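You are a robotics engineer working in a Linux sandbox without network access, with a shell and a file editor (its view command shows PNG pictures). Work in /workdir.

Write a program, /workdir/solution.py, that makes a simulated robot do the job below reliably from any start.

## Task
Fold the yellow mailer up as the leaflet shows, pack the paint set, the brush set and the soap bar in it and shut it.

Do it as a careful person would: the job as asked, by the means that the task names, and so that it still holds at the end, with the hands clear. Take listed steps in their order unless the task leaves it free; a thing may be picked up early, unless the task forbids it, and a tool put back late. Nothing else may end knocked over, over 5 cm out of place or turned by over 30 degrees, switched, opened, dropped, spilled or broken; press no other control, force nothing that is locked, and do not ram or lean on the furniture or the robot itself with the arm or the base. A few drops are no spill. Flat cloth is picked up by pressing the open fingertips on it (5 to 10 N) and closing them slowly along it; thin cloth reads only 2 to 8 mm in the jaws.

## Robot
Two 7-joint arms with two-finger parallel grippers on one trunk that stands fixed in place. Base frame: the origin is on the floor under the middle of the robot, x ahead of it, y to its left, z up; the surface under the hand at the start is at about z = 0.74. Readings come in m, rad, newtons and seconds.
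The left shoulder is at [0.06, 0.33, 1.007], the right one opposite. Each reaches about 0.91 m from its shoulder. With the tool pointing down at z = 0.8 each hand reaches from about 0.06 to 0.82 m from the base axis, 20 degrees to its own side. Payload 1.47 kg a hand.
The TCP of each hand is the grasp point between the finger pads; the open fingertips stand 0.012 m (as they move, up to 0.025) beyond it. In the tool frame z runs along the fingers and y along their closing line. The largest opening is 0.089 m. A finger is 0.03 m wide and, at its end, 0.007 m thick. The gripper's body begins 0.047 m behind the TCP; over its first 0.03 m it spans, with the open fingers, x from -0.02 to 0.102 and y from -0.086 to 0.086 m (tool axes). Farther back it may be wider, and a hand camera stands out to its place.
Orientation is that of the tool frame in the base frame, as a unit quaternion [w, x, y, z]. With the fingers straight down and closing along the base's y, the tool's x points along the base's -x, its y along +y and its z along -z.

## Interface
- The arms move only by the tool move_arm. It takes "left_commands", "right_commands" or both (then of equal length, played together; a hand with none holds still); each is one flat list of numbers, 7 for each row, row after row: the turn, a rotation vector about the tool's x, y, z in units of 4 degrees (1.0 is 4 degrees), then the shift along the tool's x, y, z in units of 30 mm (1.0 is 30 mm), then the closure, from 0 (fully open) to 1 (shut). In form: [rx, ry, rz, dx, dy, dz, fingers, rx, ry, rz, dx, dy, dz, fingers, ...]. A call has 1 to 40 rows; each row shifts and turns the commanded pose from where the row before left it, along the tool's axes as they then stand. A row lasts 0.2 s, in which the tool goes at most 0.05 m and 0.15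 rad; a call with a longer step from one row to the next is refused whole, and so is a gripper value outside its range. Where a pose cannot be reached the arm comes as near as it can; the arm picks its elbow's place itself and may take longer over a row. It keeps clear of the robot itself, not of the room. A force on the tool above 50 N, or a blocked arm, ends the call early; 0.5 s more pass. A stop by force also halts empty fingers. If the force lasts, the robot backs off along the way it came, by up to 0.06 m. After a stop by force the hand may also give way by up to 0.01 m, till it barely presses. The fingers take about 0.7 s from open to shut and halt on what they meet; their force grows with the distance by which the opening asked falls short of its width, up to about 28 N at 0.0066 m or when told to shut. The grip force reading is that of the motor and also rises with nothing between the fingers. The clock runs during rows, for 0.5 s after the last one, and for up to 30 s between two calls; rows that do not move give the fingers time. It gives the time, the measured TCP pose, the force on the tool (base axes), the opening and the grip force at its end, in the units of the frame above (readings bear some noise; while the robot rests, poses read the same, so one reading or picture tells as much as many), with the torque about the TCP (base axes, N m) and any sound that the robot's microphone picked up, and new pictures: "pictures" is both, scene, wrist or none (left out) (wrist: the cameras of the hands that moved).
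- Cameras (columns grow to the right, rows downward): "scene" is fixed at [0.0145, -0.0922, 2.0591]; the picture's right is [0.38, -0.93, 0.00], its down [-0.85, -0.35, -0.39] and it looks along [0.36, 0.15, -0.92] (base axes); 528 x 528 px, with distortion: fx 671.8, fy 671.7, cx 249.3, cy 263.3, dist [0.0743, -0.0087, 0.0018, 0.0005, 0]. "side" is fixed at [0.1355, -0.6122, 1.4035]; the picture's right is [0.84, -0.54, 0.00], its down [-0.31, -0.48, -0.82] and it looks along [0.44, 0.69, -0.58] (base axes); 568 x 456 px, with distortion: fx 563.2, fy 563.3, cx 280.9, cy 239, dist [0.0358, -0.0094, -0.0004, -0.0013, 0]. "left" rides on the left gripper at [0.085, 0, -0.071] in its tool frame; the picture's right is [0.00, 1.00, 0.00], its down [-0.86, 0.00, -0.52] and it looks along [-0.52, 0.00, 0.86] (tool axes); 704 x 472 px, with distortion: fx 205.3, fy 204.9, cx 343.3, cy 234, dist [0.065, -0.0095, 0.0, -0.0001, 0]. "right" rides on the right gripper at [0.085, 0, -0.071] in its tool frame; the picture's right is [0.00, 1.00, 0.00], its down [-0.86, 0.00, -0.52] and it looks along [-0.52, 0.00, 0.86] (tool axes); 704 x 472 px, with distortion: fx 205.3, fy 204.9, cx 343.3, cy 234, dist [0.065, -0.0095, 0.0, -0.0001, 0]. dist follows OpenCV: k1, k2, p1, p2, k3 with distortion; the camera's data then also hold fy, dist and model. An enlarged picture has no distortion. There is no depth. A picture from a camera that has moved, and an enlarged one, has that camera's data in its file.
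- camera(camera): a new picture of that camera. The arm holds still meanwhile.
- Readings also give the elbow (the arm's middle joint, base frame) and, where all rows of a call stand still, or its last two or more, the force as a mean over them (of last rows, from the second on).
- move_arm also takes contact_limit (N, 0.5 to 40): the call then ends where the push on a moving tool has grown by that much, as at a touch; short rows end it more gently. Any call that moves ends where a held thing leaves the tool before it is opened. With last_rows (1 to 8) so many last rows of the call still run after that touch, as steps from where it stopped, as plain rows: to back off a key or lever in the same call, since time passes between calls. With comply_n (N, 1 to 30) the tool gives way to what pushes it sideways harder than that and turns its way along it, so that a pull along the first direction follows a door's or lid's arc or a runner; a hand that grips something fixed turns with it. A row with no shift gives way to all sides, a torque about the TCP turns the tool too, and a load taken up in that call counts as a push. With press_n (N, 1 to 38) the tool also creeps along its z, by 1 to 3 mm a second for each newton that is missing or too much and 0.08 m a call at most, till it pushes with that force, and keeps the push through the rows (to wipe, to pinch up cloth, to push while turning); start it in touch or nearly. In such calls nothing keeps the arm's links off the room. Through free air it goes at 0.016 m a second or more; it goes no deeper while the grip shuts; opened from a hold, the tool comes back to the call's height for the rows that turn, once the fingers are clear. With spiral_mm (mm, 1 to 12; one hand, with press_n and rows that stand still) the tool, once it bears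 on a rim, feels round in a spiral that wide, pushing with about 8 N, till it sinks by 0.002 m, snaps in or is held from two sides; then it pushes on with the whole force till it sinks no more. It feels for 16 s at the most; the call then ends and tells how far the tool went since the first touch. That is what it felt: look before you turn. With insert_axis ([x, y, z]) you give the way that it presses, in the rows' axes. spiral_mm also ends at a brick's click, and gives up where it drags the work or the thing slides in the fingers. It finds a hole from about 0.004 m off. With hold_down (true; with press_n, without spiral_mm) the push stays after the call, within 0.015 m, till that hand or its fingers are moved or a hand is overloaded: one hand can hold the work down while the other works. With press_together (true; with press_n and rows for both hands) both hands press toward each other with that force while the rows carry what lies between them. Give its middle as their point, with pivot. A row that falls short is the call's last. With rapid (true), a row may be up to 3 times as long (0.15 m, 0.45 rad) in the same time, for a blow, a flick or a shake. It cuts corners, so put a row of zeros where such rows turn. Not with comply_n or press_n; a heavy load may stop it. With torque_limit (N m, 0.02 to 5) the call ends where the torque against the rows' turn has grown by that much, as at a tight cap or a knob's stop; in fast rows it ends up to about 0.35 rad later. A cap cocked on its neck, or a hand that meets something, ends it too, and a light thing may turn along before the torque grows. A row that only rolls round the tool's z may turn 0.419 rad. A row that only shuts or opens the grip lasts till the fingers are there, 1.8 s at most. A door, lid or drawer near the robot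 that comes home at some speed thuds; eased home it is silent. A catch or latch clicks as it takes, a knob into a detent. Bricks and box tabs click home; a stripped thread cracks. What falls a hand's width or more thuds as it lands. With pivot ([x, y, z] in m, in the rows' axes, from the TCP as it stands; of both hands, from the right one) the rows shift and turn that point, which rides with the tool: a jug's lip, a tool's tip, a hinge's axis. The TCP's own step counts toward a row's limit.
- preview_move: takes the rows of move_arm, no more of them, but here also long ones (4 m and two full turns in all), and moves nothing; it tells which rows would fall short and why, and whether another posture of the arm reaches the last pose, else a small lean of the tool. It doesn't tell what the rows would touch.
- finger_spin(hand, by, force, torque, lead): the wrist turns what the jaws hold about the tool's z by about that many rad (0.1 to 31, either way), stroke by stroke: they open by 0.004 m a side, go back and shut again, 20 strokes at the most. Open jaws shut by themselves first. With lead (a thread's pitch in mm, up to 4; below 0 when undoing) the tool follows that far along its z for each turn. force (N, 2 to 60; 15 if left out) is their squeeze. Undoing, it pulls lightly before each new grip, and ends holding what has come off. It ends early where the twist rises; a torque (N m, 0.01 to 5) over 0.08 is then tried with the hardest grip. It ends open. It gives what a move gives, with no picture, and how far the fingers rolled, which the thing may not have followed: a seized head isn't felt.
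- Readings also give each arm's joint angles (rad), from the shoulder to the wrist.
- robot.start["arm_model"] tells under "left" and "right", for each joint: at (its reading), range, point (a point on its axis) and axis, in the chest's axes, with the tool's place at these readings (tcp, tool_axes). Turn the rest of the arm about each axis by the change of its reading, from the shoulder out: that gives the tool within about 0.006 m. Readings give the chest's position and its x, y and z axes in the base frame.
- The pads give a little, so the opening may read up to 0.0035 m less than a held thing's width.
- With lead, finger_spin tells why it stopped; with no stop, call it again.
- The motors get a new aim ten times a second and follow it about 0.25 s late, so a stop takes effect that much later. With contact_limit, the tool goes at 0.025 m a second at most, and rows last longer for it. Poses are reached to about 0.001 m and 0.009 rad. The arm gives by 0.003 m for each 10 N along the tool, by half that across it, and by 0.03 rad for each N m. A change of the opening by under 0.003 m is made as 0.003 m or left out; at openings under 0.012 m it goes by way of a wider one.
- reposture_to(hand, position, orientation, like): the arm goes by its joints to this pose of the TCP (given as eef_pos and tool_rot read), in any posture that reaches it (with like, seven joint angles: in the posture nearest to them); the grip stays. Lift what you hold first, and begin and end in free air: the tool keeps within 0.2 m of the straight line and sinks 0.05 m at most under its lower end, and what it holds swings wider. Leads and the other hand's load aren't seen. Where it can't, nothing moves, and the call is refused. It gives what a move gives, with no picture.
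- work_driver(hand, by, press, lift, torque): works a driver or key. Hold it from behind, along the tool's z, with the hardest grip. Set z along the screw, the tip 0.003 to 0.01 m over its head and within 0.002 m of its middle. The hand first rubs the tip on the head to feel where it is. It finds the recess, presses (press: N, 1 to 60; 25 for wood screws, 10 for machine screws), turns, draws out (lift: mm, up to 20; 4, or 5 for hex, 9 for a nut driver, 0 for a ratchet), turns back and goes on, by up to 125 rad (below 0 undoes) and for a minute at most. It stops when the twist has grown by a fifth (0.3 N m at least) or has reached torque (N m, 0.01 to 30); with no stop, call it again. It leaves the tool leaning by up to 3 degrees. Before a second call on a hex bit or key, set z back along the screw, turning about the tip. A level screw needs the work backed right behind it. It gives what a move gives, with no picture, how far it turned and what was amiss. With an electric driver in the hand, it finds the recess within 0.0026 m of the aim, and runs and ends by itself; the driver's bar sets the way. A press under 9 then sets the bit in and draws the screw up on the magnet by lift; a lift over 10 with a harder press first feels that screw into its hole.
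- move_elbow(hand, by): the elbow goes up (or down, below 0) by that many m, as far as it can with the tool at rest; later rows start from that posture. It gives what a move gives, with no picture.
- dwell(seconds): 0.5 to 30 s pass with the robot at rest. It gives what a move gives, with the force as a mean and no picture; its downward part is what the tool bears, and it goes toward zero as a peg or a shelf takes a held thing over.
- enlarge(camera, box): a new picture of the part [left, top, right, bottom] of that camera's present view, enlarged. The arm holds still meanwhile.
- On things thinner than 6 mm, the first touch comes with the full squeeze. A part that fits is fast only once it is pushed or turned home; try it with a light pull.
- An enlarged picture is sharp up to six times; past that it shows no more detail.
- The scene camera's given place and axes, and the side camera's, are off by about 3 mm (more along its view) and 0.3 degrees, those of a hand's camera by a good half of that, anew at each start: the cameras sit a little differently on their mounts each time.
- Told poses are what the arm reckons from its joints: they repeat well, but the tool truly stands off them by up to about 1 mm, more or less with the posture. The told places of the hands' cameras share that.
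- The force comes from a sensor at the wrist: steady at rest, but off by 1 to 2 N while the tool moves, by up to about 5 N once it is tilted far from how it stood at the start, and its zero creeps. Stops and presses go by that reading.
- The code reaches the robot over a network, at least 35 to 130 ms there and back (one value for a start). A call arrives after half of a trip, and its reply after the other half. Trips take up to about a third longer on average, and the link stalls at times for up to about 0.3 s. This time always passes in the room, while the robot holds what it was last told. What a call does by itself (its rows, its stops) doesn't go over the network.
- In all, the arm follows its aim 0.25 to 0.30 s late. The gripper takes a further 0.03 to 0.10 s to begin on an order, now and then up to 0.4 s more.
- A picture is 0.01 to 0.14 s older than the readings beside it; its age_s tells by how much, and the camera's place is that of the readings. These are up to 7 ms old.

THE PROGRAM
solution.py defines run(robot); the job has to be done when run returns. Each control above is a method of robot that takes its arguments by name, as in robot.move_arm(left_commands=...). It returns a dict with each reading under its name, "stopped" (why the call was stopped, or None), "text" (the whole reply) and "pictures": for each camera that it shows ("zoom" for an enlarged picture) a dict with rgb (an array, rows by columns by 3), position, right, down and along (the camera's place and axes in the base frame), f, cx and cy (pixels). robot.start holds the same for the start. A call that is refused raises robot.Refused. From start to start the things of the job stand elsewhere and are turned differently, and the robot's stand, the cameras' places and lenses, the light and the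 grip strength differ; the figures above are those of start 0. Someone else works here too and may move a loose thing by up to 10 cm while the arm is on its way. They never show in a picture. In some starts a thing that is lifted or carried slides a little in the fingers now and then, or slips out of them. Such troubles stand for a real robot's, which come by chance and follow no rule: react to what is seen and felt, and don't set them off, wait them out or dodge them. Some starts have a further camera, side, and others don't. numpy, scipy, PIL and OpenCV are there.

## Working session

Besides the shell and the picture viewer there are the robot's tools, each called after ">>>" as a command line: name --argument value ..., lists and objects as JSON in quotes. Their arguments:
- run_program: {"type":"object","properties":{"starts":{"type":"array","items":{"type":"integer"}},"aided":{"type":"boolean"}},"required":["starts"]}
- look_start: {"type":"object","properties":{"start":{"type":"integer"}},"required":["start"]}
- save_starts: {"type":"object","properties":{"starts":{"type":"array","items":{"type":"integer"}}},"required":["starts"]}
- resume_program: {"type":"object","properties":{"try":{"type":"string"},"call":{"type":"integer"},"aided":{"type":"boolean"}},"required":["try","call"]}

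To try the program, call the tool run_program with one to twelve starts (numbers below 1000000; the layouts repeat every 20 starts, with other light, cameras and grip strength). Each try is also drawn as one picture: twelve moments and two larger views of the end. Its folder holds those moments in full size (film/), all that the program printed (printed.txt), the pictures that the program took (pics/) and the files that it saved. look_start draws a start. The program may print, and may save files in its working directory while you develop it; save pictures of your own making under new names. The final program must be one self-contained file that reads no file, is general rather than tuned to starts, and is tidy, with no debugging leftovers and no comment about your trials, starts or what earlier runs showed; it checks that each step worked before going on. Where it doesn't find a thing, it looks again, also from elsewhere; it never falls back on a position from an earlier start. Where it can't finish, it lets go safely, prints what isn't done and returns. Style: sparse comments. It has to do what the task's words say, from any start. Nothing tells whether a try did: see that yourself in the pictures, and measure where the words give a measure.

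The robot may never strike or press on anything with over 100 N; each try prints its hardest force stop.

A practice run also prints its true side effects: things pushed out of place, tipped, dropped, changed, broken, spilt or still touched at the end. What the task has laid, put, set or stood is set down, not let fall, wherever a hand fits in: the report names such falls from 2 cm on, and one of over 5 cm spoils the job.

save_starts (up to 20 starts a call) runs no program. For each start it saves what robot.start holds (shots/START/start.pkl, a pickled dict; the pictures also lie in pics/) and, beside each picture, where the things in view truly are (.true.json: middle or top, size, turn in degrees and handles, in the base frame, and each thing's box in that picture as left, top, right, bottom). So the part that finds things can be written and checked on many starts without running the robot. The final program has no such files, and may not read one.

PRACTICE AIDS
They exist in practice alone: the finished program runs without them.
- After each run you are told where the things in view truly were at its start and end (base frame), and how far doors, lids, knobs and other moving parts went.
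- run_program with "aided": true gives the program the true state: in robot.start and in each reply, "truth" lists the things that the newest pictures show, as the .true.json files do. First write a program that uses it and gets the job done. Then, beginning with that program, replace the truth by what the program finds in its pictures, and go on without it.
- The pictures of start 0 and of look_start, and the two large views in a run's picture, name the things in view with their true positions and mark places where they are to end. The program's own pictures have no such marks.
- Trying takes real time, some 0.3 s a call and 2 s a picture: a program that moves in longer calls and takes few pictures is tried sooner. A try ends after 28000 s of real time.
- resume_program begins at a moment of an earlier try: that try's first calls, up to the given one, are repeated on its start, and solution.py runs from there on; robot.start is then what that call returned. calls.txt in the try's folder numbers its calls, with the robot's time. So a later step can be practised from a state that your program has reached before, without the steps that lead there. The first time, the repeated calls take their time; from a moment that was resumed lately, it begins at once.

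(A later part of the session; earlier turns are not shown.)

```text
truly, parts that move: yellow mailer left inner wall turns from 90 (shut) to 0 (open) degrees: 0 at the start, 0 to 109.2 on the way, 86.3 at the end; yellow mailer left wall top turns from 90 (shut) to 0 (open) degrees: 0 at the start, -0.1 to 98.5 on the way, 93.1 at the end; yellow mailer left front ear turns from 90 (shut) to 0 (open) degrees: -0 at the start, -0.5 to 150.1 on the way, 89.5 at the end; yellow mailer right front ear turns from 90 (shut) to 0 (open) degrees: -0 at the start, -0.5 to 149.1 on the way, 89.5 at the end; yellow mailer left outer wall turns from 90 (shut) to 0 (open) degrees: 0 at the start, 0 to 90.4 on the way, 89.6 at the end; yellow mailer right wall top turns from 90 (shut) to 0 (open) degrees: 0 at the start, 0 to 98.2 on the way, 92.9 at the end; yellow mailer right inner wall turns from 90 (shut) to 0 (open) degrees: 0 at the start, 0 to 109 on the way, 86.4 at the end; yellow mailer right outer wall turns from 90 (shut) to 0 (open) degrees: 0 at the start, 0 to 92.8 on the way, 89.6 at the end
== done 424 mishaps []

start 103: the program ran to its end; ended at 815 s after 423 calls; force stops 0; side effects: none; picture: runs/097_start103/film.png
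truly, at the start (base frame, m): yellow mailer middle [0.495, 0.018, 0.741], turned -100.0 degrees; paint set middle [0.428, 0.251, 0.749], turned 168.0 degrees; yellow mailer inside top [0.499, 0.018, 0.743], turned -100.0 degrees; brush set middle [0.632, -0.39, 0.748], turned 110.0 degrees; soap bar middle [0.57, 0.439, 0.749], turned -48.0 degrees; yellow mailer right inner wall middle [0.46, -0.173, 0.741], turned to 0.0 degrees (shut 90.0, open 0.0); yellow mailer right wall top middle [0.466, -0.139, 0.741], turned to 0.0 degrees (shut 90.0, open 0.0); yellow mailer right outer wall middle [0.472, -0.105, 0.741], turned to 0.0 degrees (shut 90.0, open 0.0); yellow mailer right front ear middle [0.384, -0.081, 0.741], turned to -0.0 degrees (shut 90.0, open 0.0); yellow mailer right back ear middle [0.564, -0.114, 0.741], turned to 0.0 degrees (shut 90.0, open 0.0); yellow mailer left front ear middle [0.426, 0.15, 0.741], turned to -0.0 degrees (shut 90.0, open 0.0); yellow mailer left inner wall middle [0.53, 0.209, 0.741], turned to 0.0 degrees (shut 90.0, open 0.0); yellow mailer left wall top middle [0.524, 0.176, 0.741], turned to 0.0 degrees (shut 90.0, open 0.0); yellow mailer left outer wall middle [0.517, 0.141, 0.741], turned to 0.0 degrees (shut 90.0, open 0.0); yellow mailer front wall middle [0.404, 0.035, 0.741], turned to 0.0 degrees (shut 90.0, open 0.0); yellow mailer back wall middle [0.587, 0.001, 0.741], turned to -0.0 degrees (shut 90.0, open 0.0)
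truly, at the end (base frame, m): yellow mailer middle [0.524, -0.002, 0.741], turned -89.0 degrees; paint set middle [0.523, 0.014, 0.752], turned 1.0 degrees; yellow mailer inside top [0.528, -0.002, 0.743], turned -89.0 degrees; brush set middle [0.512, -0.004, 0.769], turned 92.0 degrees; soap bar middle [0.517, -0.053, 0.752], turned -180.0 degrees; yellow mailer right wall top middle [0.526, -0.092, 0.804], turned to 92.9 degrees (shut 90.0, open 0.0); yellow mailer left wall top middle [0.523, 0.088, 0.804], turned to 93.0 degrees (shut 90.0, open 0.0); yellow mailer right front ear middle [0.491, -0.092, 0.772], turned to 89.5 degrees (shut 90.0, open 0.0); yellow mailer left front ear middle [0.488, 0.088, 0.772], turned to 89.5 degrees (shut 90.0, open 0.0); yellow mailer right outer wall middle [0.526, -0.095, 0.773], turned to 89.6 degrees (shut 90.0, open 0.0); yellow mailer left outer wall middle [0.523, 0.092, 0.773], turned to 89.6 degrees (shut 90.0, open 0.0); yellow mailer right lid wing middle [0.526, -0.084, 0.779], turned to 89.0 degrees (shut 90.0, open 0.0); yellow mailer right inner wall middle [0.526, -0.088, 0.773], turned to 86.4 degrees (shut 90.0, open 0.0); yellow mailer left lid wing middle [0.523, 0.081, 0.779], turned to 89.0 degrees (shut 90.0, open 0.0); yellow mailer left inner wall middle [0.523, 0.085, 0.773], turned to 86.3 degrees (shut 90.0, open 0.0); yellow mailer left back ear middle [0.556, 0.089, 0.771], turned to 89.6 degrees (shut 90.0, open 0.0)
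truly, parts that move: yellow mailer right inner wall turns from 90 (shut) to 0 (open) degrees: 0 at the start, 0 to 109.4 on the way, 86.4 at the end; yellow mailer right wall top turns from 90 (shut) to 0 (open) degrees: 0 at the start, -0.1 to 98.3 on the way, 92.9 at the end; yellow mailer right outer wall turns from 90 (shut) to 0 (open) degrees: 0 at the start, 0 to 92.5 on the way, 89.6 at the end; yellow mailer right front ear turns from 90 (shut) to 0 (open) degrees: -0 at the start, -0.1 to 148.7 on the way, 89.5 at the end; yellow mailer right back ear turns from 90 (shut) to 0 (open) degrees: 0 at the start, -1.3 to 152.4 on the way, 89.6 at the end; yellow mailer left front ear turns from 90 (shut) to 0 (open) degrees: -0 at the start, -0.1 to 150.5 on the way, 89.5 at the end; yellow mailer left inner wall turns from 90 (shut) to 0 (open) degrees: 0 at the start, 0 to 108 on the way, 86.3 at the end; yellow mailer left wall top turns from 90 (shut) to 0 (open) degrees: 0 at the start, 0 to 98.4 on the way, 93 at the end
== done 423 mishaps []

start 104: the program ran to its end; ended at 852 s after 437 calls; force stops 0; side effects: none; picture: runs/097_start104/film.png
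truly, at the start (base frame, m): yellow mailer middle [0.56, 0.035, 0.741], turned -83.0 degrees; paint set middle [0.449, 0.276, 0.749], turned -112.0 degrees; yellow mailer inside top [0.564, 0.035, 0.743], turned -83.0 degrees; brush set middle [0.511, -0.328, 0.748], turned 131.0 degrees; soap bar middle [0.559, 0.423, 0.749], turned 40.0 degrees; yellow mailer left inner wall middle [0.537, 0.228, 0.741], turned to 0.0 degrees (shut 90.0, open 0.0); yellow mailer left wall top middle [0.541, 0.194, 0.741], turned to 0.0 degrees (shut 90.0, open 0.0); yellow mailer right front ear middle [0.482, -0.092, 0.741], turned to -0.0 degrees (shut 90.0, open 0.0); yellow mailer left front ear middle [0.455, 0.141, 0.741], turned to -0.0 degrees (shut 90.0, open 0.0); yellow mailer left outer wall middle [0.545, 0.159, 0.741], turned to 0.0 degrees (shut 90.0, open 0.0); yellow mailer right outer wall middle [0.574, -0.089, 0.741], turned to 0.0 degrees (shut 90.0, open 0.0); yellow mailer front wall middle [0.467, 0.024, 0.741], turned to 0.0 degrees (shut 90.0, open 0.0); yellow mailer right wall top middle [0.578, -0.124, 0.741], turned to 0.0 degrees (shut 90.0, open 0.0); yellow mailer right inner wall middle [0.582, -0.158, 0.741], turned to 0.0 degrees (shut 90.0, open 0.0); yellow mailer left back ear middle [0.637, 0.162, 0.741], turned to 0.0 degrees (shut 90.0, open 0.0); yellow mailer right back ear middle [0.664, -0.071, 0.741], turned to 0.0 degrees (shut 90.0, open 0.0)
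truly, at the end (base frame, m): yellow mailer middle [0.524, -0.001, 0.741], turned -89.0 degrees; paint set middle [0.529, 0.017, 0.752], turned 1.0 degrees; yellow mailer inside top [0.528, -0.001, 0.743], turned -89.0 degrees; brush set middle [0.514, 0.001, 0.769], turned 91.0 degrees; yellow mailer right wall top middle [0.526, -0.091, 0.804], turned to 92.8 degrees (shut 90.0, open 0.0); yellow mailer left wall top middle [0.523, 0.089, 0.804], turned to 93.0 degrees (shut 90.0, open 0.0); yellow mailer right front ear middle [0.491, -0.091, 0.772], turned to 89.5 degrees (shut 90.0, open 0.0); yellow mailer left front ear middle [0.489, 0.089, 0.772], turned to 89.5 degrees (shut 90.0, open 0.0); yellow mailer right outer wall middle [0.526, -0.094, 0.773], turned to 89.6 degrees (shut 90.0, open 0.0); yellow mailer left outer wall middle [0.523, 0.093, 0.773], turned to 89.6 degrees (shut 90.0, open 0.0); yellow mailer right lid wing middle [0.526, -0.083, 0.779], turned to 89.0 degrees (shut 90.0, open 0.0); yellow mailer right inner wall middle [0.525, -0.087, 0.773], turned to 86.5 degrees (shut 90.0, open 0.0); yellow mailer left lid wing middle [0.524, 0.082, 0.779], turned to 89.0 degrees (shut 90.0, open 0.0); yellow mailer left inner wall middle [0.523, 0.086, 0.773], turned to 86.3 degrees (shut 90.0, open 0.0); yellow mailer left back ear middle [0.557, 0.09, 0.771], turned to 89.6 degrees (shut 90.0, open 0.0); yellow mailer right back ear middle [0.559, -0.091, 0.771], turned to 89.6 degrees (shut 90.0, open 0.0)
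truly, parts that move: yellow mailer left inner wall turns from 90 (shut) to 0 (open) degrees: 0 at the start, 0 to 108.4 on the way, 86.3 at the end; yellow mailer left wall top turns from 90 (shut) to 0 (open) degrees: 0 at the start, 0 to 98.4 on the way, 93 at the end; yellow mailer right front ear turns from 90 (shut) to 0 (open) degrees: -0 at the start, -0.2 to 148.5 on the way, 89.5 at the end; yellow mailer left front ear turns from 90 (shut) to 0 (open) degrees: -0 at the start, -0.1 to 148.4 on the way, 89.5 at the end; yellow mailer left outer wall turns from 90 (shut) to 0 (open) degrees: 0 at the start, 0 to 90.4 on the way, 89.6 at the end; yellow mailer right outer wall turns from 90 (shut) to 0 (open) degrees: 0 at the start, 0 to 92.9 on the way, 89.6 at the end; yellow mailer front wall turns from 90 (shut) to 0 (open) degrees: 0 at the start, 0 to 134.2 on the way, 89.3 at the end; yellow mailer right wall top turns from 90 (shut) to 0 (open) degrees: 0 at the start, 0 to 98.1 on the way, 92.8 at the end
== done 437 mishaps ['#24 stopped in row 8 (right hand): the held thing left']

start 105: the program ran to its end; ended at 853 s after 424 calls; force stops 0; side effects: none; picture: runs/097_start105/film.png
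truly, at the start (base frame, m): yellow mailer middle [0.525, -0.076, 0.741], turned -88.0 degrees; paint set middle [0.626, 0.279, 0.749], turned -51.0 degrees; yellow mailer inside top [0.529, -0.076, 0.743], turned -88.0 degrees; brush set middle [0.714, -0.3, 0.748], turned -80.0 degrees; soap bar middle [0.684, 0.174, 0.749], turned -9.0 degrees; yellow mailer left inner wall middle [0.517, 0.118, 0.741], turned to 0.0 degrees (shut 90.0, open 0.0); yellow mailer left wall top middle [0.518, 0.084, 0.741], turned to 0.0 degrees (shut 90.0, open 0.0); yellow mailer left front ear middle [0.428, 0.037, 0.741], turned to -0.0 degrees (shut 90.0, open 0.0); yellow mailer left outer wall middle [0.519, 0.049, 0.741], turned to 0.0 degrees (shut 90.0, open 0.0); yellow mailer right front ear middle [0.438, -0.197, 0.741], turned to -0.0 degrees (shut 90.0, open 0.0); yellow mailer left back ear middle [0.611, 0.045, 0.741], turned to 0.0 degrees (shut 90.0, open 0.0); yellow mailer right wall top middle [0.532, -0.236, 0.741], turned to 0.0 degrees (shut 90.0, open 0.0); yellow mailer right outer wall middle [0.53, -0.201, 0.741], turned to 0.0 degrees (shut 90.0, open 0.0); yellow mailer right inner wall middle [0.533, -0.27, 0.741], turned to 0.0 degrees (shut 90.0, open 0.0); yellow mailer front wall middle [0.432, -0.08, 0.741], turned to 0.0 degrees (shut 90.0, open 0.0); yellow mailer right back ear middle [0.621, -0.189, 0.741], turned to 0.0 degrees (shut 90.0, open 0.0)
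truly, at the end (base frame, m): yellow mailer middle [0.526, 0.0, 0.741], turned -88.0 degrees; paint set middle [0.524, 0.017, 0.752], turned -178.0 degrees; yellow mailer inside top [0.53, 0.0, 0.743], turned -88.0 degrees; brush set middle [0.514, -0.004, 0.769], turned -88.0 degrees; soap bar middle [0.521, -0.051, 0.752], turned -178.0 degrees; yellow mailer left wall top middle [0.523, 0.09, 0.804], turned to 93.0 degrees (shut 90.0, open 0.0); yellow mailer right wall top middle [0.528, -0.09, 0.804], turned to 92.8 degrees (shut 90.0, open 0.0); yellow mailer right front ear middle [0.494, -0.091, 0.772], turned to 89.5 degrees (shut 90.0, open 0.0); yellow mailer left front ear middle [0.489, 0.089, 0.772], turned to 89.5 degrees (shut 90.0, open 0.0); yellow mailer left outer wall middle [0.523, 0.093, 0.773], turned to 89.6 degrees (shut 90.0, open 0.0); yellow mailer right outer wall middle [0.528, -0.094, 0.773], turned to 89.6 degrees (shut 90.0, open 0.0); yellow mailer left lid wing middle [0.524, 0.082, 0.779], turned to 89.0 degrees (shut 90.0, open 0.0); yellow mailer left inner wall middle [0.523, 0.086, 0.773], turned to 86.4 degrees (shut 90.0, open 0.0); yellow mailer right lid wing middle [0.528, -0.083, 0.779], turned to 89.0 degrees (shut 90.0, open 0.0); yellow mailer right inner wall middle [0.528, -0.087, 0.773], turned to 86.6 degrees (shut 90.0, open 0.0); yellow mailer left back ear middle [0.557, 0.091, 0.771], turned to 89.6 degrees (shut 90.0, open 0.0)
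truly, parts that move: yellow mailer left inner wall turns from 90 (shut) to 0 (open) degrees: 0 at the start, 0 to 109.4 on the way, 86.4 at the end; yellow mailer left wall top turns from 90 (shut) to 0 (open) degrees: 0 at the start, 0 to 98.7 on the way, 93 at the end; yellow mailer left front ear turns from 90 (shut) to 0 (open) degrees: -0 at the start, -0.6 to 148.4 on the way, 89.5 at the end; yellow mailer left outer wall turns from 90 (shut) to 0 (open) degrees: 0 at the start, 0 to 90.4 on the way, 89.6 at the end; yellow mailer right front ear turns from 90 (shut) to 0 (open) degrees: -0 at the start, -0.6 to 150.6 on the way, 89.5 at the end; yellow mailer left back ear turns from 90 (shut) to 0 (open) degrees: 0 at the start, -1.2 to 154.2 on the way, 89.6 at the end; yellow mailer right wall top turns from 90 (shut) to 0 (open) degrees: 0 at the start, 0 to 98.1 on the way, 92.8 at the end; yellow mailer right outer wall turns from 90 (shut) to 0 (open) degrees: 0 at the start, 0 to 92.3 on the way, 89.6 at the end
== done 424 mishaps []

start 106: the program ran to its end; ended at 1140 s after 585 calls; force stops 0; side effects: none; picture: runs/097_start106/film.png
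truly, at the start (base frame, m): yellow mailer middle [0.494, -0.164, 0.741], turned 3.0 degrees; paint set middle [0.519, 0.212, 0.749], turned 34.0 degrees; yellow mailer inside top [0.494, -0.16, 0.743], turned 3.0 degrees; brush set middle [0.481, -0.538, 0.748], turned -145.0 degrees; soap bar middle [0.384, 0.183, 0.749], turned -144.0 degrees; yellow mailer front wall middle [0.499, -0.257, 0.741], turned to 0.0 degrees (shut 90.0, open 0.0); yellow mailer left front ear middle [0.382, -0.262, 0.741], turned to -0.0 degrees (shut 90.0, open 0.0); yellow mailer right front ear middle [0.616, -0.249, 0.741], turned to -0.0 degrees (shut 90.0, open 0.0); yellow mailer left lid wing middle [0.379, 0.016, 0.741], turned to 0.0 degrees (shut 90.0, open 0.0); yellow mailer left outer wall middle [0.369, -0.171, 0.741], turned to -0.0 degrees (shut 90.0, open 0.0); yellow mailer lid middle [0.484, 0.02, 0.741], turned to -0.0 degrees (shut 90.0, open 0.0); yellow mailer right outer wall middle [0.619, -0.157, 0.741], turned to 0.0 degrees (shut 90.0, open 0.0); yellow mailer tuck flap middle [0.48, 0.108, 0.741], turned to -0.0 degrees (shut 90.0, open 0.0); yellow mailer left back ear middle [0.372, -0.079, 0.741], turned to 0.0 degrees (shut 90.0, open 0.0); yellow mailer left wall top middle [0.334, -0.172, 0.741], turned to 0.0 degrees (shut 90.0, open 0.0); yellow mailer right wall top middle [0.654, -0.156, 0.741], turned to 0.0 degrees (shut 90.0, open 0.0)
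truly, at the end (base frame, m): yellow mailer middle [0.521, 0.003, 0.741], turned -87.0 degrees; paint set middle [0.519, 0.023, 0.752], turned -175.0 degrees; yellow mailer inside top [0.525, 0.003, 0.743], turned -87.0 degrees; brush set middle [0.504, 0.003, 0.769], turned 95.0 degrees; soap bar middle [0.514, -0.046, 0.752], turned 3.0 degrees; yellow mailer left wall top middle [0.516, 0.093, 0.804], turned to 93.1 degrees (shut 90.0, open 0.0); yellow mailer right wall top middle [0.526, -0.087, 0.804], turned to 92.8 degrees (shut 90.0, open 0.0); yellow mailer left front ear middle [0.481, 0.091, 0.772], turned to 89.5 degrees (shut 90.0, open 0.0); yellow mailer right front ear middle [0.492, -0.089, 0.772], turned to 89.5 degrees (shut 90.0, open 0.0); yellow mailer left outer wall middle [0.515, 0.096, 0.773], turned to 89.6 degrees (shut 90.0, open 0.0); yellow mailer left lid wing middle [0.517, 0.085, 0.779], turned to 89.0 degrees (shut 90.0, open 0.0); yellow mailer left inner wall middle [0.516, 0.089, 0.773], turned to 86.2 degrees (shut 90.0, open 0.0); yellow mailer right outer wall middle [0.527, -0.091, 0.773], turned to 89.6 degrees (shut 90.0, open 0.0); yellow mailer right lid wing middle [0.526, -0.08, 0.779], turned to 89.0 degrees (shut 90.0, open 0.0); yellow mailer right inner wall middle [0.526, -0.084, 0.773], turned to 86.5 degrees (shut 90.0, open 0.0); yellow mailer left back ear middle [0.549, 0.095, 0.771], turned to 89.6 degrees (shut 90.0, open 0.0)
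truly, parts that move: yellow mailer front wall turns from 90 (shut) to 0 (open) degrees: 0 at the start, 0 to 134.1 on the way, 89.7 at the end; yellow mailer left front ear turns from 90 (shut) to 0 (open) degrees: -0 at the start, -0.1 to 149.2 on the way, 89.5 at the end; yellow mailer right front ear turns from 90 (shut) to 0 (open) degrees: -0 at the start, -0.1 to 149.7 on the way, 89.5 at the end; yellow mailer left lid wing turns from 90 (shut) to 0 (open) degrees: 0 at the start, -0.1 to 93.9 on the way, 89 at the end; yellow mailer left outer wall turns from 90 (shut) to 0 (open) degrees: -0 at the start, -0 to 90.4 on the way, 89.6 at the end; yellow mailer lid turns from 90 (shut) to 0 (open) degrees: -0 at the start, -1.4 to 91 on the way, 91 at the end; yellow mailer right outer wall turns from 90 (shut) to 0 (open) degrees: 0 at the start, 0 to 92.7 on the way, 89.6 at the end; yellow mailer tuck flap turns from 90 (shut) to 0 (open) degrees: -0 at the start, -0.5 to 114.2 on the way, 88.6 at the end
== done 585 mishaps ["#528 the lid doesn't stay shut"]

start 107: the program ran to its end; ended at 796 s after 415 calls; force stops 0; side effects: none; picture: runs/097_start107/film.png
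truly, at the start (base frame, m): yellow mailer middle [0.434, 0.061, 0.741], turned -92.0 degrees; paint set middle [0.402, 0.424, 0.749], turned -21.0 degrees; yellow mailer inside top [0.438, 0.061, 0.743], turned -92.0 degrees; brush set middle [0.354, -0.272, 0.748], turned -60.0 degrees; soap bar middle [0.509, 0.372, 0.749], turned -100.0 degrees; yellow mailer right wall top middle [0.427, -0.098, 0.741], turned to 0.0 degrees (shut 90.0, open 0.0); yellow mailer right outer wall middle [0.428, -0.064, 0.741], turned to 0.0 degrees (shut 90.0, open 0.0); yellow mailer right inner wall middle [0.426, -0.133, 0.741], turned to 0.0 degrees (shut 90.0, open 0.0); yellow mailer right back ear middle [0.52, -0.06, 0.741], turned to 0.0 degrees (shut 90.0, open 0.0); yellow mailer right front ear middle [0.337, -0.052, 0.741], turned to -0.0 degrees (shut 90.0, open 0.0); yellow mailer right lid wing middle [0.615, -0.052, 0.741], turned to 0.0 degrees (shut 90.0, open 0.0); yellow mailer back wall middle [0.527, 0.057, 0.741], turned to -0.0 degrees (shut 90.0, open 0.0); yellow mailer front wall middle [0.341, 0.065, 0.741], turned to 0.0 degrees (shut 90.0, open 0.0); yellow mailer lid middle [0.618, 0.054, 0.741], turned to -0.0 degrees (shut 90.0, open 0.0); yellow mailer left inner wall middle [0.442, 0.255, 0.741], turned to 0.0 degrees (shut 90.0, open 0.0); yellow mailer left wall top middle [0.44, 0.221, 0.741], turned to 0.0 degrees (shut 90.0, open 0.0)
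truly, at the end (base frame, m): yellow mailer middle [0.524, -0.003, 0.741], turned -89.0 degrees; paint set middle [0.522, 0.013, 0.752], turned -179.0 degrees; yellow mailer inside top [0.528, -0.003, 0.743], turned -89.0 degrees; brush set middle [0.51, -0.007, 0.769], turned -90.0 degrees; soap bar middle [0.514, -0.056, 0.752], turned 0.0 degrees; yellow mailer right wall top middle [0.525, -0.094, 0.804], turned to 92.9 degrees (shut 90.0, open 0.0); yellow mailer left wall top middle [0.523, 0.087, 0.804], turned to 92.8 degrees (shut 90.0, open 0.0); yellow mailer right front ear middle [0.49, -0.094, 0.772], turned to 89.5 degrees (shut 90.0, open 0.0); yellow mailer left front ear middle [0.489, 0.086, 0.772], turned to 89.5 degrees (shut 90.0, open 0.0); yellow mailer right outer wall middle [0.525, -0.097, 0.773], turned to 89.6 degrees (shut 90.0, open 0.0); yellow mailer left outer wall middle [0.523, 0.09, 0.773], turned to 89.6 degrees (shut 90.0, open 0.0); yellow mailer right lid wing middle [0.525, -0.086, 0.779], turned to 89.0 degrees (shut 90.0, open 0.0); yellow mailer right inner wall middle [0.525, -0.09, 0.773], turned to 86.5 degrees (shut 90.0, open 0.0); yellow mailer left lid wing middle [0.523, 0.079, 0.779], turned to 89.0 degrees (shut 90.0, open 0.0); yellow mailer left inner wall middle [0.523, 0.083, 0.773], turned to 86.5 degrees (shut 90.0, open 0.0); yellow mailer right back ear middle [0.558, -0.093, 0.771], turned to 89.6 degrees (shut 90.0, open 0.0)
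truly, parts that move: yellow mailer right wall top turns from 90 (shut) to 0 (open) degrees: 0 at the start, 0 to 98.1 on the way, 92.9 at the end; yellow mailer right outer wall turns from 90 (shut) to 0 (open) degrees: 0 at the start, 0 to 92.9 on the way, 89.6 at the end; yellow mailer right inner wall turns from 90 (shut) to 0 (open) degrees: 0 at the start, 0 to 108.8 on the way, 86.5 at the end; yellow mailer right back ear turns from 90 (shut) to 0 (open) degrees: 0 at the start, -1.3 to 151.7 on the way, 89.6 at the end; yellow mailer right front ear turns from 90 (shut) to 0 (open) degrees: -0 at the start, -0.3 to 148.4 on the way, 89.5 at the end; yellow mailer right lid wing turns from 90 (shut) to 0 (open) degrees: 0 at the start, 0 to 94.7 on the way, 89 at the end; yellow mailer back wall turns from 90 (shut) to 0 (open) degrees: -0 at the start, -0.4 to 136.1 on the way, 91.1 at the end; yellow mailer front wall turns from 90 (shut) to 0 (open) degrees: 0 at the start, 0 to 134.4 on the way, 89.2 at the end
== done 415 mishaps []

start 108: the program ran to its end; ended at 884 s after 438 calls; force stops 0; side effects: none; picture: runs/097_start108/film.png
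truly, at the start (base frame, m): yellow mailer middle [0.551, 0.031, 0.741], turned -104.0 degrees; paint set middle [0.732, 0.356, 0.749], turned -86.0 degrees; yellow mailer inside top [0.555, 0.03, 0.743], turned -104.0 degrees; brush set middle [0.573, -0.369, 0.748], turned -91.0 degrees; soap bar middle [0.529, 0.318, 0.749], turned 82.0 degrees; yellow mailer left front ear middle [0.491, 0.168, 0.741], turned to -0.0 degrees (shut 90.0, open 0.0); yellow mailer left inner wall middle [0.598, 0.219, 0.741], turned to 0.0 degrees (shut 90.0, open 0.0); yellow mailer left wall top middle [0.59, 0.186, 0.741], turned to 0.0 degrees (shut 90.0, open 0.0); yellow mailer left outer wall middle [0.581, 0.152, 0.741], turned to 0.0 degrees (shut 90.0, open 0.0); yellow mailer right front ear middle [0.433, -0.06, 0.741], turned to -0.0 degrees (shut 90.0, open 0.0); yellow mailer front wall middle [0.461, 0.054, 0.741], turned to 0.0 degrees (shut 90.0, open 0.0); yellow mailer right inner wall middle [0.503, -0.157, 0.741], turned to 0.0 degrees (shut 90.0, open 0.0); yellow mailer right wall top middle [0.511, -0.124, 0.741], turned to 0.0 degrees (shut 90.0, open 0.0); yellow mailer right outer wall middle [0.52, -0.09, 0.741], turned to 0.0 degrees (shut 90.0, open 0.0); yellow mailer left back ear middle [0.668, 0.122, 0.741], turned to 0.0 degrees (shut 90.0, open 0.0); yellow mailer right back ear middle [0.611, -0.105, 0.741], turned to 0.0 degrees (shut 90.0, open 0.0)
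truly, at the end (base frame, m): yellow mailer middle [0.525, 0.001, 0.741], turned -89.0 degrees; paint set middle [0.527, 0.019, 0.752], turned 1.0 degrees; yellow mailer inside top [0.529, 0.001, 0.743], turned -89.0 degrees; brush set middle [0.514, 0.001, 0.769], turned -89.0 degrees; soap bar middle [0.521, -0.05, 0.752], turned -180.0 degrees; yellow mailer left wall top middle [0.524, 0.091, 0.804], turned to 93.1 degrees (shut 90.0, open 0.0); yellow mailer right wall top middle [0.527, -0.089, 0.804], turned to 92.8 degrees (shut 90.0, open 0.0); yellow mailer left front ear middle [0.49, 0.09, 0.772], turned to 89.5 degrees (shut 90.0, open 0.0); yellow mailer right front ear middle [0.492, -0.09, 0.772], turned to 89.5 degrees (shut 90.0, open 0.0); yellow mailer left outer wall middle [0.524, 0.094, 0.773], turned to 89.6 degrees (shut 90.0, open 0.0); yellow mailer right outer wall middle [0.527, -0.093, 0.773], turned to 89.6 degrees (shut 90.0, open 0.0); yellow mailer left lid wing middle [0.524, 0.083, 0.779], turned to 89.0 degrees (shut 90.0, open 0.0); yellow mailer left inner wall middle [0.524, 0.087, 0.773], turned to 86.3 degrees (shut 90.0, open 0.0); yellow mailer right lid wing middle [0.527, -0.081, 0.779], turned to 89.0 degrees (shut 90.0, open 0.0); yellow mailer right inner wall middle [0.527, -0.085, 0.773], turned to 86.6 degrees (shut 90.0, open 0.0); yellow mailer left back ear middle [0.557, 0.092, 0.771], turned to 89.6 degrees (shut 90.0, open 0.0)
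truly, parts that move: yellow mailer left front ear turns from 90 (shut) to 0 (open) degrees: -0 at the start, -0.7 to 149.2 on the way, 89.5 at the end; yellow mailer left inner wall turns from 90 (shut) to 0 (open) degrees: 0 at the start, 0 to 109.3 on the way, 86.3 at the end; yellow mailer left wall top turns from 90 (shut) to 0 (open) degrees: 0 at the start, -0.1 to 98.5 on the way, 93.1 at the end; yellow mailer left outer wall turns from 90 (shut) to 0 (open) degrees: 0 at the start, 0 to 90.4 on the way, 89.6 at the end; yellow mailer right front ear turns from 90 (shut) to 0 (open) degrees: -0 at the start, -0.7 to 149.7 on the way, 89.5 at the end; yellow mailer front wall turns from 90 (shut) to 0 (open) degrees: 0 at the start, 0 to 134.7 on the way, 89.2 at the end; yellow mailer right inner wall turns from 90 (shut) to 0 (open) degrees: 0 at the start, 0 to 110 on the way, 86.6 at the end; yellow mailer right wall top turns from 90 (shut) to 0 (open) degrees: 0 at the start, -0.1 to 98.2 on the way, 92.8 at the end
== done 438 mishaps []

start 109: the program ran to its end; ended at 943 s after 486 calls; force stops 0; side effects: none; picture: runs/097_start109/film.png
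truly, at the start (base frame, m): yellow mailer middle [0.59, 0.009, 0.741], turned -129.0 degrees; paint set middle [0.59, 0.293, 0.749], turned 24.0 degrees; yellow mailer inside top [0.593, 0.006, 0.743], turned -129.0 degrees; brush set middle [0.58, -0.431, 0.748], turned 9.0 degrees; soap bar middle [0.772, 0.337, 0.749], turned 107.0 degrees; yellow mailer left front ear middle [0.594, 0.158, 0.741], turned to -0.0 degrees (shut 90.0, open 0.0); yellow mailer front wall middle [0.519, 0.068, 0.741], turned to 0.0 degrees (shut 90.0, open 0.0); yellow mailer right front ear middle [0.445, -0.023, 0.741], turned to -0.0 degrees (shut 90.0, open 0.0); yellow mailer left outer wall middle [0.67, 0.106, 0.741], turned to 0.0 degrees (shut 90.0, open 0.0); yellow mailer left wall top middle [0.692, 0.132, 0.741], turned to 0.0 degrees (shut 90.0, open 0.0); yellow mailer right inner wall middle [0.467, -0.141, 0.741], turned to 0.0 degrees (shut 90.0, open 0.0); yellow mailer right wall top middle [0.489, -0.115, 0.741], turned to 0.0 degrees (shut 90.0, open 0.0); yellow mailer left inner wall middle [0.714, 0.159, 0.741], turned to 0.0 degrees (shut 90.0, open 0.0); yellow mailer right outer wall middle [0.511, -0.088, 0.741], turned to 0.0 degrees (shut 90.0, open 0.0); yellow mailer right back ear middle [0.587, -0.14, 0.741], turned to 0.0 degrees (shut 90.0, open 0.0); yellow mailer left back ear middle [0.736, 0.041, 0.741], turned to 0.0 degrees (shut 90.0, open 0.0)
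truly, at the end (base frame, m): yellow mailer middle [0.523, 0.001, 0.741], turned -90.0 degrees; paint set middle [0.524, 0.019, 0.752], turned -179.0 degrees; yellow mailer inside top [0.527, 0.001, 0.743], turned -90.0 degrees; brush set middle [0.51, -0.001, 0.769], turned -90.0 degrees; soap bar middle [0.517, -0.05, 0.752], turned 0.0 degrees; yellow mailer left wall top middle [0.523, 0.091, 0.804], turned to 92.8 degrees (shut 90.0, open 0.0); yellow mailer right wall top middle [0.524, -0.09, 0.804], turned to 93.0 degrees (shut 90.0, open 0.0); yellow mailer left front ear middle [0.488, 0.091, 0.772], turned to 89.5 degrees (shut 90.0, open 0.0); yellow mailer right front ear middle [0.489, -0.09, 0.772], turned to 89.5 degrees (shut 90.0, open 0.0); yellow mailer left outer wall middle [0.523, 0.094, 0.773], turned to 89.6 degrees (shut 90.0, open 0.0); yellow mailer right outer wall middle [0.524, -0.093, 0.773], turned to 89.6 degrees (shut 90.0, open 0.0); yellow mailer left lid wing middle [0.523, 0.083, 0.779], turned to 89.0 degrees (shut 90.0, open 0.0); yellow mailer left inner wall middle [0.523, 0.087, 0.773], turned to 86.5 degrees (shut 90.0, open 0.0); yellow mailer right lid wing middle [0.524, -0.082, 0.779], turned to 89.0 degrees (shut 90.0, open 0.0); yellow mailer right inner wall middle [0.524, -0.086, 0.773], turned to 86.3 degrees (shut 90.0, open 0.0); yellow mailer left back ear middle [0.556, 0.091, 0.771], turned to 89.6 degrees (shut 90.0, open 0.0)
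truly, parts that move: yellow mailer left front ear turns from 90 (shut) to 0 (open) degrees: -0 at the start, -0.1 to 149.1 on the way, 89.5 at the end; yellow mailer front wall turns from 90 (shut) to 0 (open) degrees: 0 at the start, 0 to 133.9 on the way, 89.2 at the end; yellow mailer right front ear turns from 90 (shut) to 0 (open) degrees: -0 at the start, -0.1 to 149.3 on the way, 89.5 at the end; yellow mailer left outer wall turns from 90 (shut) to 0 (open) degrees: 0 at the start, 0 to 90.4 on the way, 89.6 at the end; yellow mailer left wall top turns from 90 (shut) to 0 (open) degrees: 0 at the start, -0.1 to 98.5 on the way, 92.8 at the end; yellow mailer right inner wall turns from 90 (shut) to 0 (open) degrees: 0 at the start, 0 to 109.6 on the way, 86.3 at the end; yellow mailer right wall top turns from 90 (shut) to 0 (open) degrees: 0 at the start, -0.1 to 98.1 on the way, 93 at the end; yellow mailer left inner wall turns from 90 (shut) to 0 (open) degrees: 0 at the start, 0 to 109.4 on the way, 86.5 at the end
== done 486 mishaps []

start 110: the program ran to its end; ended at 911 s after 451 calls; force stops 0; side effects: none; picture: runs/097_start110/film.png
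truly, at the start (base frame, m): yellow mailer middle [0.556, 0.033, 0.741], turned -105.0 degrees; paint set middle [0.788, 0.374, 0.749], turned 14.0 degrees; yellow mailer inside top [0.56, 0.032, 0.743], turned -105.0 degrees; brush set middle [0.579, -0.353, 0.748], turned 174.0 degrees; soap bar middle [0.745, 0.169, 0.749], turned -3.0 degrees; yellow mailer right front ear middle [0.437, -0.056, 0.741], turned to -0.0 degrees (shut 90.0, open 0.0); yellow mailer right inner wall middle [0.506, -0.154, 0.741], turned to 0.0 degrees (shut 90.0, open 0.0); yellow mailer right wall top middle [0.515, -0.121, 0.741], turned to 0.0 degrees (shut 90.0, open 0.0); yellow mailer right outer wall middle [0.524, -0.088, 0.741], turned to 0.0 degrees (shut 90.0, open 0.0); yellow mailer right back ear middle [0.614, -0.104, 0.741], turned to 0.0 degrees (shut 90.0, open 0.0); yellow mailer front wall middle [0.467, 0.057, 0.741], turned to 0.0 degrees (shut 90.0, open 0.0); yellow mailer left front ear middle [0.499, 0.17, 0.741], turned to -0.0 degrees (shut 90.0, open 0.0); yellow mailer back wall middle [0.646, 0.009, 0.741], turned to -0.0 degrees (shut 90.0, open 0.0); yellow mailer left outer wall middle [0.589, 0.154, 0.741], turned to 0.0 degrees (shut 90.0, open 0.0); yellow mailer left wall top middle [0.598, 0.187, 0.741], turned to 0.0 degrees (shut 90.0, open 0.0); yellow mailer left inner wall middle [0.607, 0.221, 0.741], turned to 0.0 degrees (shut 90.0, open 0.0)
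truly, at the end (base frame, m): yellow mailer middle [0.524, -0.002, 0.741], turned -89.0 degrees; paint set middle [0.523, 0.016, 0.752], turned -179.0 degrees; soap bar middle [0.516, -0.051, 0.752], turned -180.0 degrees; yellow mailer right wall top middle [0.526, -0.092, 0.804], turned to 92.8 degrees (shut 90.0, open 0.0); yellow mailer left wall top middle [0.523, 0.088, 0.804], turned to 92.9 degrees (shut 90.0, open 0.0); yellow mailer right front ear middle [0.491, -0.093, 0.772], turned to 89.5 degrees (shut 90.0, open 0.0); yellow mailer left front ear middle [0.488, 0.087, 0.772], turned to 89.5 degrees (shut 90.0, open 0.0); yellow mailer right outer wall middle [0.526, -0.096, 0.773], turned to 89.6 degrees (shut 90.0, open 0.0); yellow mailer left outer wall middle [0.523, 0.091, 0.773], turned to 89.6 degrees (shut 90.0, open 0.0); yellow mailer right lid wing middle [0.526, -0.085, 0.779], turned to 89.0 degrees (shut 90.0, open 0.0); yellow mailer right inner wall middle [0.526, -0.089, 0.773], turned to 86.6 degrees (shut 90.0, open 0.0); yellow mailer left lid wing middle [0.523, 0.08, 0.779], turned to 89.0 degrees (shut 90.0, open 0.0); yellow mailer left inner wall middle [0.523, 0.084, 0.773], turned to 86.5 degrees (shut 90.0, open 0.0); yellow mailer right back ear middle [0.559, -0.092, 0.771], turned to 89.6 degrees (shut 90.0, open 0.0); yellow mailer left back ear middle [0.556, 0.088, 0.771], turned to 89.6 degrees (shut 90.0, open 0.0); yellow mailer lid middle [0.525, -0.002, 0.802], turned to 91.1 degrees (shut 90.0, open 0.0)
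truly, parts that move: yellow mailer right front ear turns from 90 (shut) to 0 (open) degrees: -0 at the start, -0.3 to 149.3 on the way, 89.5 at the end; yellow mailer right inner wall turns from 90 (shut) to 0 (open) degrees: 0 at the start, 0 to 108.8 on the way, 86.6 at the end; yellow mailer right wall top turns from 90 (shut) to 0 (open) degrees: 0 at the start, -0.1 to 98.2 on the way, 92.8 at the end; yellow mailer right outer wall turns from 90 (shut) to 0 (open) degrees: 0 at the start, 0 to 93.2 on the way, 89.6 at the end; yellow mailer right back ear turns from 90 (shut) to 0 (open) degrees: 0 at the start, -1.3 to 151.2 on the way, 89.6 at the end; yellow mailer front wall turns from 90 (shut) to 0 (open) degrees: 0 at the start, 0 to 134.4 on the way, 89.3 at the end; yellow mailer left front ear turns from 90 (shut) to 0 (open) degrees: -0 at the start, -0.3 to 149 on the way, 89.5 at the end; yellow mailer back wall turns from 90 (shut) to 0 (open) degrees: -0 at the start, -0 to 136 on the way, 91.1 at the end
== done 451 mishaps []

start 111: the program ran to its end; ended at 878 s after 443 calls; force stops 0; side effects: none; picture: runs/097_start111/film.png
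truly, at the start (base frame, m): yellow mailer middle [0.454, -0.043, 0.741], turned -87.0 degrees; paint set middle [0.491, 0.246, 0.749], turned 61.0 degrees; yellow mailer inside top [0.458, -0.043, 0.743], turned -87.0 degrees; brush set middle [0.369, -0.49, 0.748], turned 85.0 degrees; soap bar middle [0.585, 0.145, 0.749], turned -108.0 degrees; yellow mailer left inner wall middle [0.444, 0.151, 0.741], turned to 0.0 degrees (shut 90.0, open 0.0); yellow mailer left wall top middle [0.445, 0.117, 0.741], turned to 0.0 degrees (shut 90.0, open 0.0); yellow mailer left outer wall middle [0.447, 0.082, 0.741], turned to 0.0 degrees (shut 90.0, open 0.0); yellow mailer left front ear middle [0.356, 0.07, 0.741], turned to -0.0 degrees (shut 90.0, open 0.0); yellow mailer left back ear middle [0.539, 0.079, 0.741], turned to 0.0 degrees (shut 90.0, open 0.0); yellow mailer right inner wall middle [0.464, -0.237, 0.741], turned to 0.0 degrees (shut 90.0, open 0.0); yellow mailer right wall top middle [0.462, -0.202, 0.741], turned to 0.0 degrees (shut 90.0, open 0.0); yellow mailer right outer wall middle [0.46, -0.168, 0.741], turned to 0.0 degrees (shut 90.0, open 0.0); yellow mailer right front ear middle [0.368, -0.165, 0.741], turned to -0.0 degrees (shut 90.0, open 0.0); yellow mailer left lid wing middle [0.633, 0.072, 0.741], turned to 0.0 degrees (shut 90.0, open 0.0); yellow mailer front wall middle [0.361, -0.048, 0.741], turned to 0.0 degrees (shut 90.0, open 0.0)
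truly, at the end (base frame, m): yellow mailer middle [0.516, 0.003, 0.741], turned -83.0 degrees; paint set middle [0.511, 0.022, 0.752], turned -173.0 degrees; yellow mailer inside top [0.52, 0.003, 0.743], turned -83.0 degrees; brush set middle [0.504, -0.001, 0.769], turned 97.0 degrees; soap bar middle [0.514, -0.046, 0.752], turned 6.0 degrees; yellow mailer left wall top middle [0.505, 0.092, 0.804], turned to 93.0 degrees (shut 90.0, open 0.0); yellow mailer right wall top middle [0.526, -0.087, 0.804], turned to 93.0 degrees (shut 90.0, open 0.0); yellow mailer left front ear middle [0.472, 0.088, 0.772], turned to 89.5 degrees (shut 90.0, open 0.0); yellow mailer left lid wing middle [0.504, 0.084, 0.787], turned to 88.8 degrees (shut 90.0, open 0.0); yellow mailer right front ear middle [0.492, -0.091, 0.772], turned to 89.5 degrees (shut 90.0, open 0.0); yellow mailer left outer wall middle [0.505, 0.095, 0.773], turned to 89.6 degrees (shut 90.0, open 0.0); yellow mailer left inner wall middle [0.506, 0.088, 0.773], turned to 86.4 degrees (shut 90.0, open 0.0); yellow mailer right lid wing middle [0.523, -0.08, 0.787], turned to 88.8 degrees (shut 90.0, open 0.0); yellow mailer right outer wall middle [0.526, -0.09, 0.773], turned to 89.6 degrees (shut 90.0, open 0.0); yellow mailer left back ear middle [0.539, 0.096, 0.771], turned to 89.6 degrees (shut 90.0, open 0.0); yellow mailer right inner wall middle [0.526, -0.083, 0.773], turned to 86.4 degrees (shut 90.0, open 0.0)
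truly, parts that move: yellow mailer left inner wall turns from 90 (shut) to 0 (open) degrees: 0 at the start, -0.1 to 109 on the way, 86.4 at the end; yellow mailer left wall top turns from 90 (shut) to 0 (open) degrees: 0 at the start, -0.1 to 98.4 on the way, 93 at the end; yellow mailer left outer wall turns from 90 (shut) to 0 (open) degrees: 0 at the start, 0 to 90.4 on the way, 89.6 at the end; yellow mailer left front ear turns from 90 (shut) to 0 (open) degrees: -0 at the start, -0.1 to 149.9 on the way, 89.5 at the end; yellow mailer left back ear turns from 90 (shut) to 0 (open) degrees: 0 at the start, -1.5 to 150.7 on the way, 89.6 at the end; yellow mailer right inner wall turns from 90 (shut) to 0 (open) degrees: 0 at the start, 0 to 109.3 on the way, 86.4 at the end; yellow mailer right wall top turns from 90 (shut) to 0 (open) degrees: 0 at the start, 0 to 98.7 on the way, 93 at the end; yellow mailer right outer wall turns from 90 (shut) to 0 (open) degrees: 0 at the start, 0 to 93.4 on the way, 89.6 at the end
== done 443 mishaps ['#291 stopped in row 32 (left hand): the held thing left']
```

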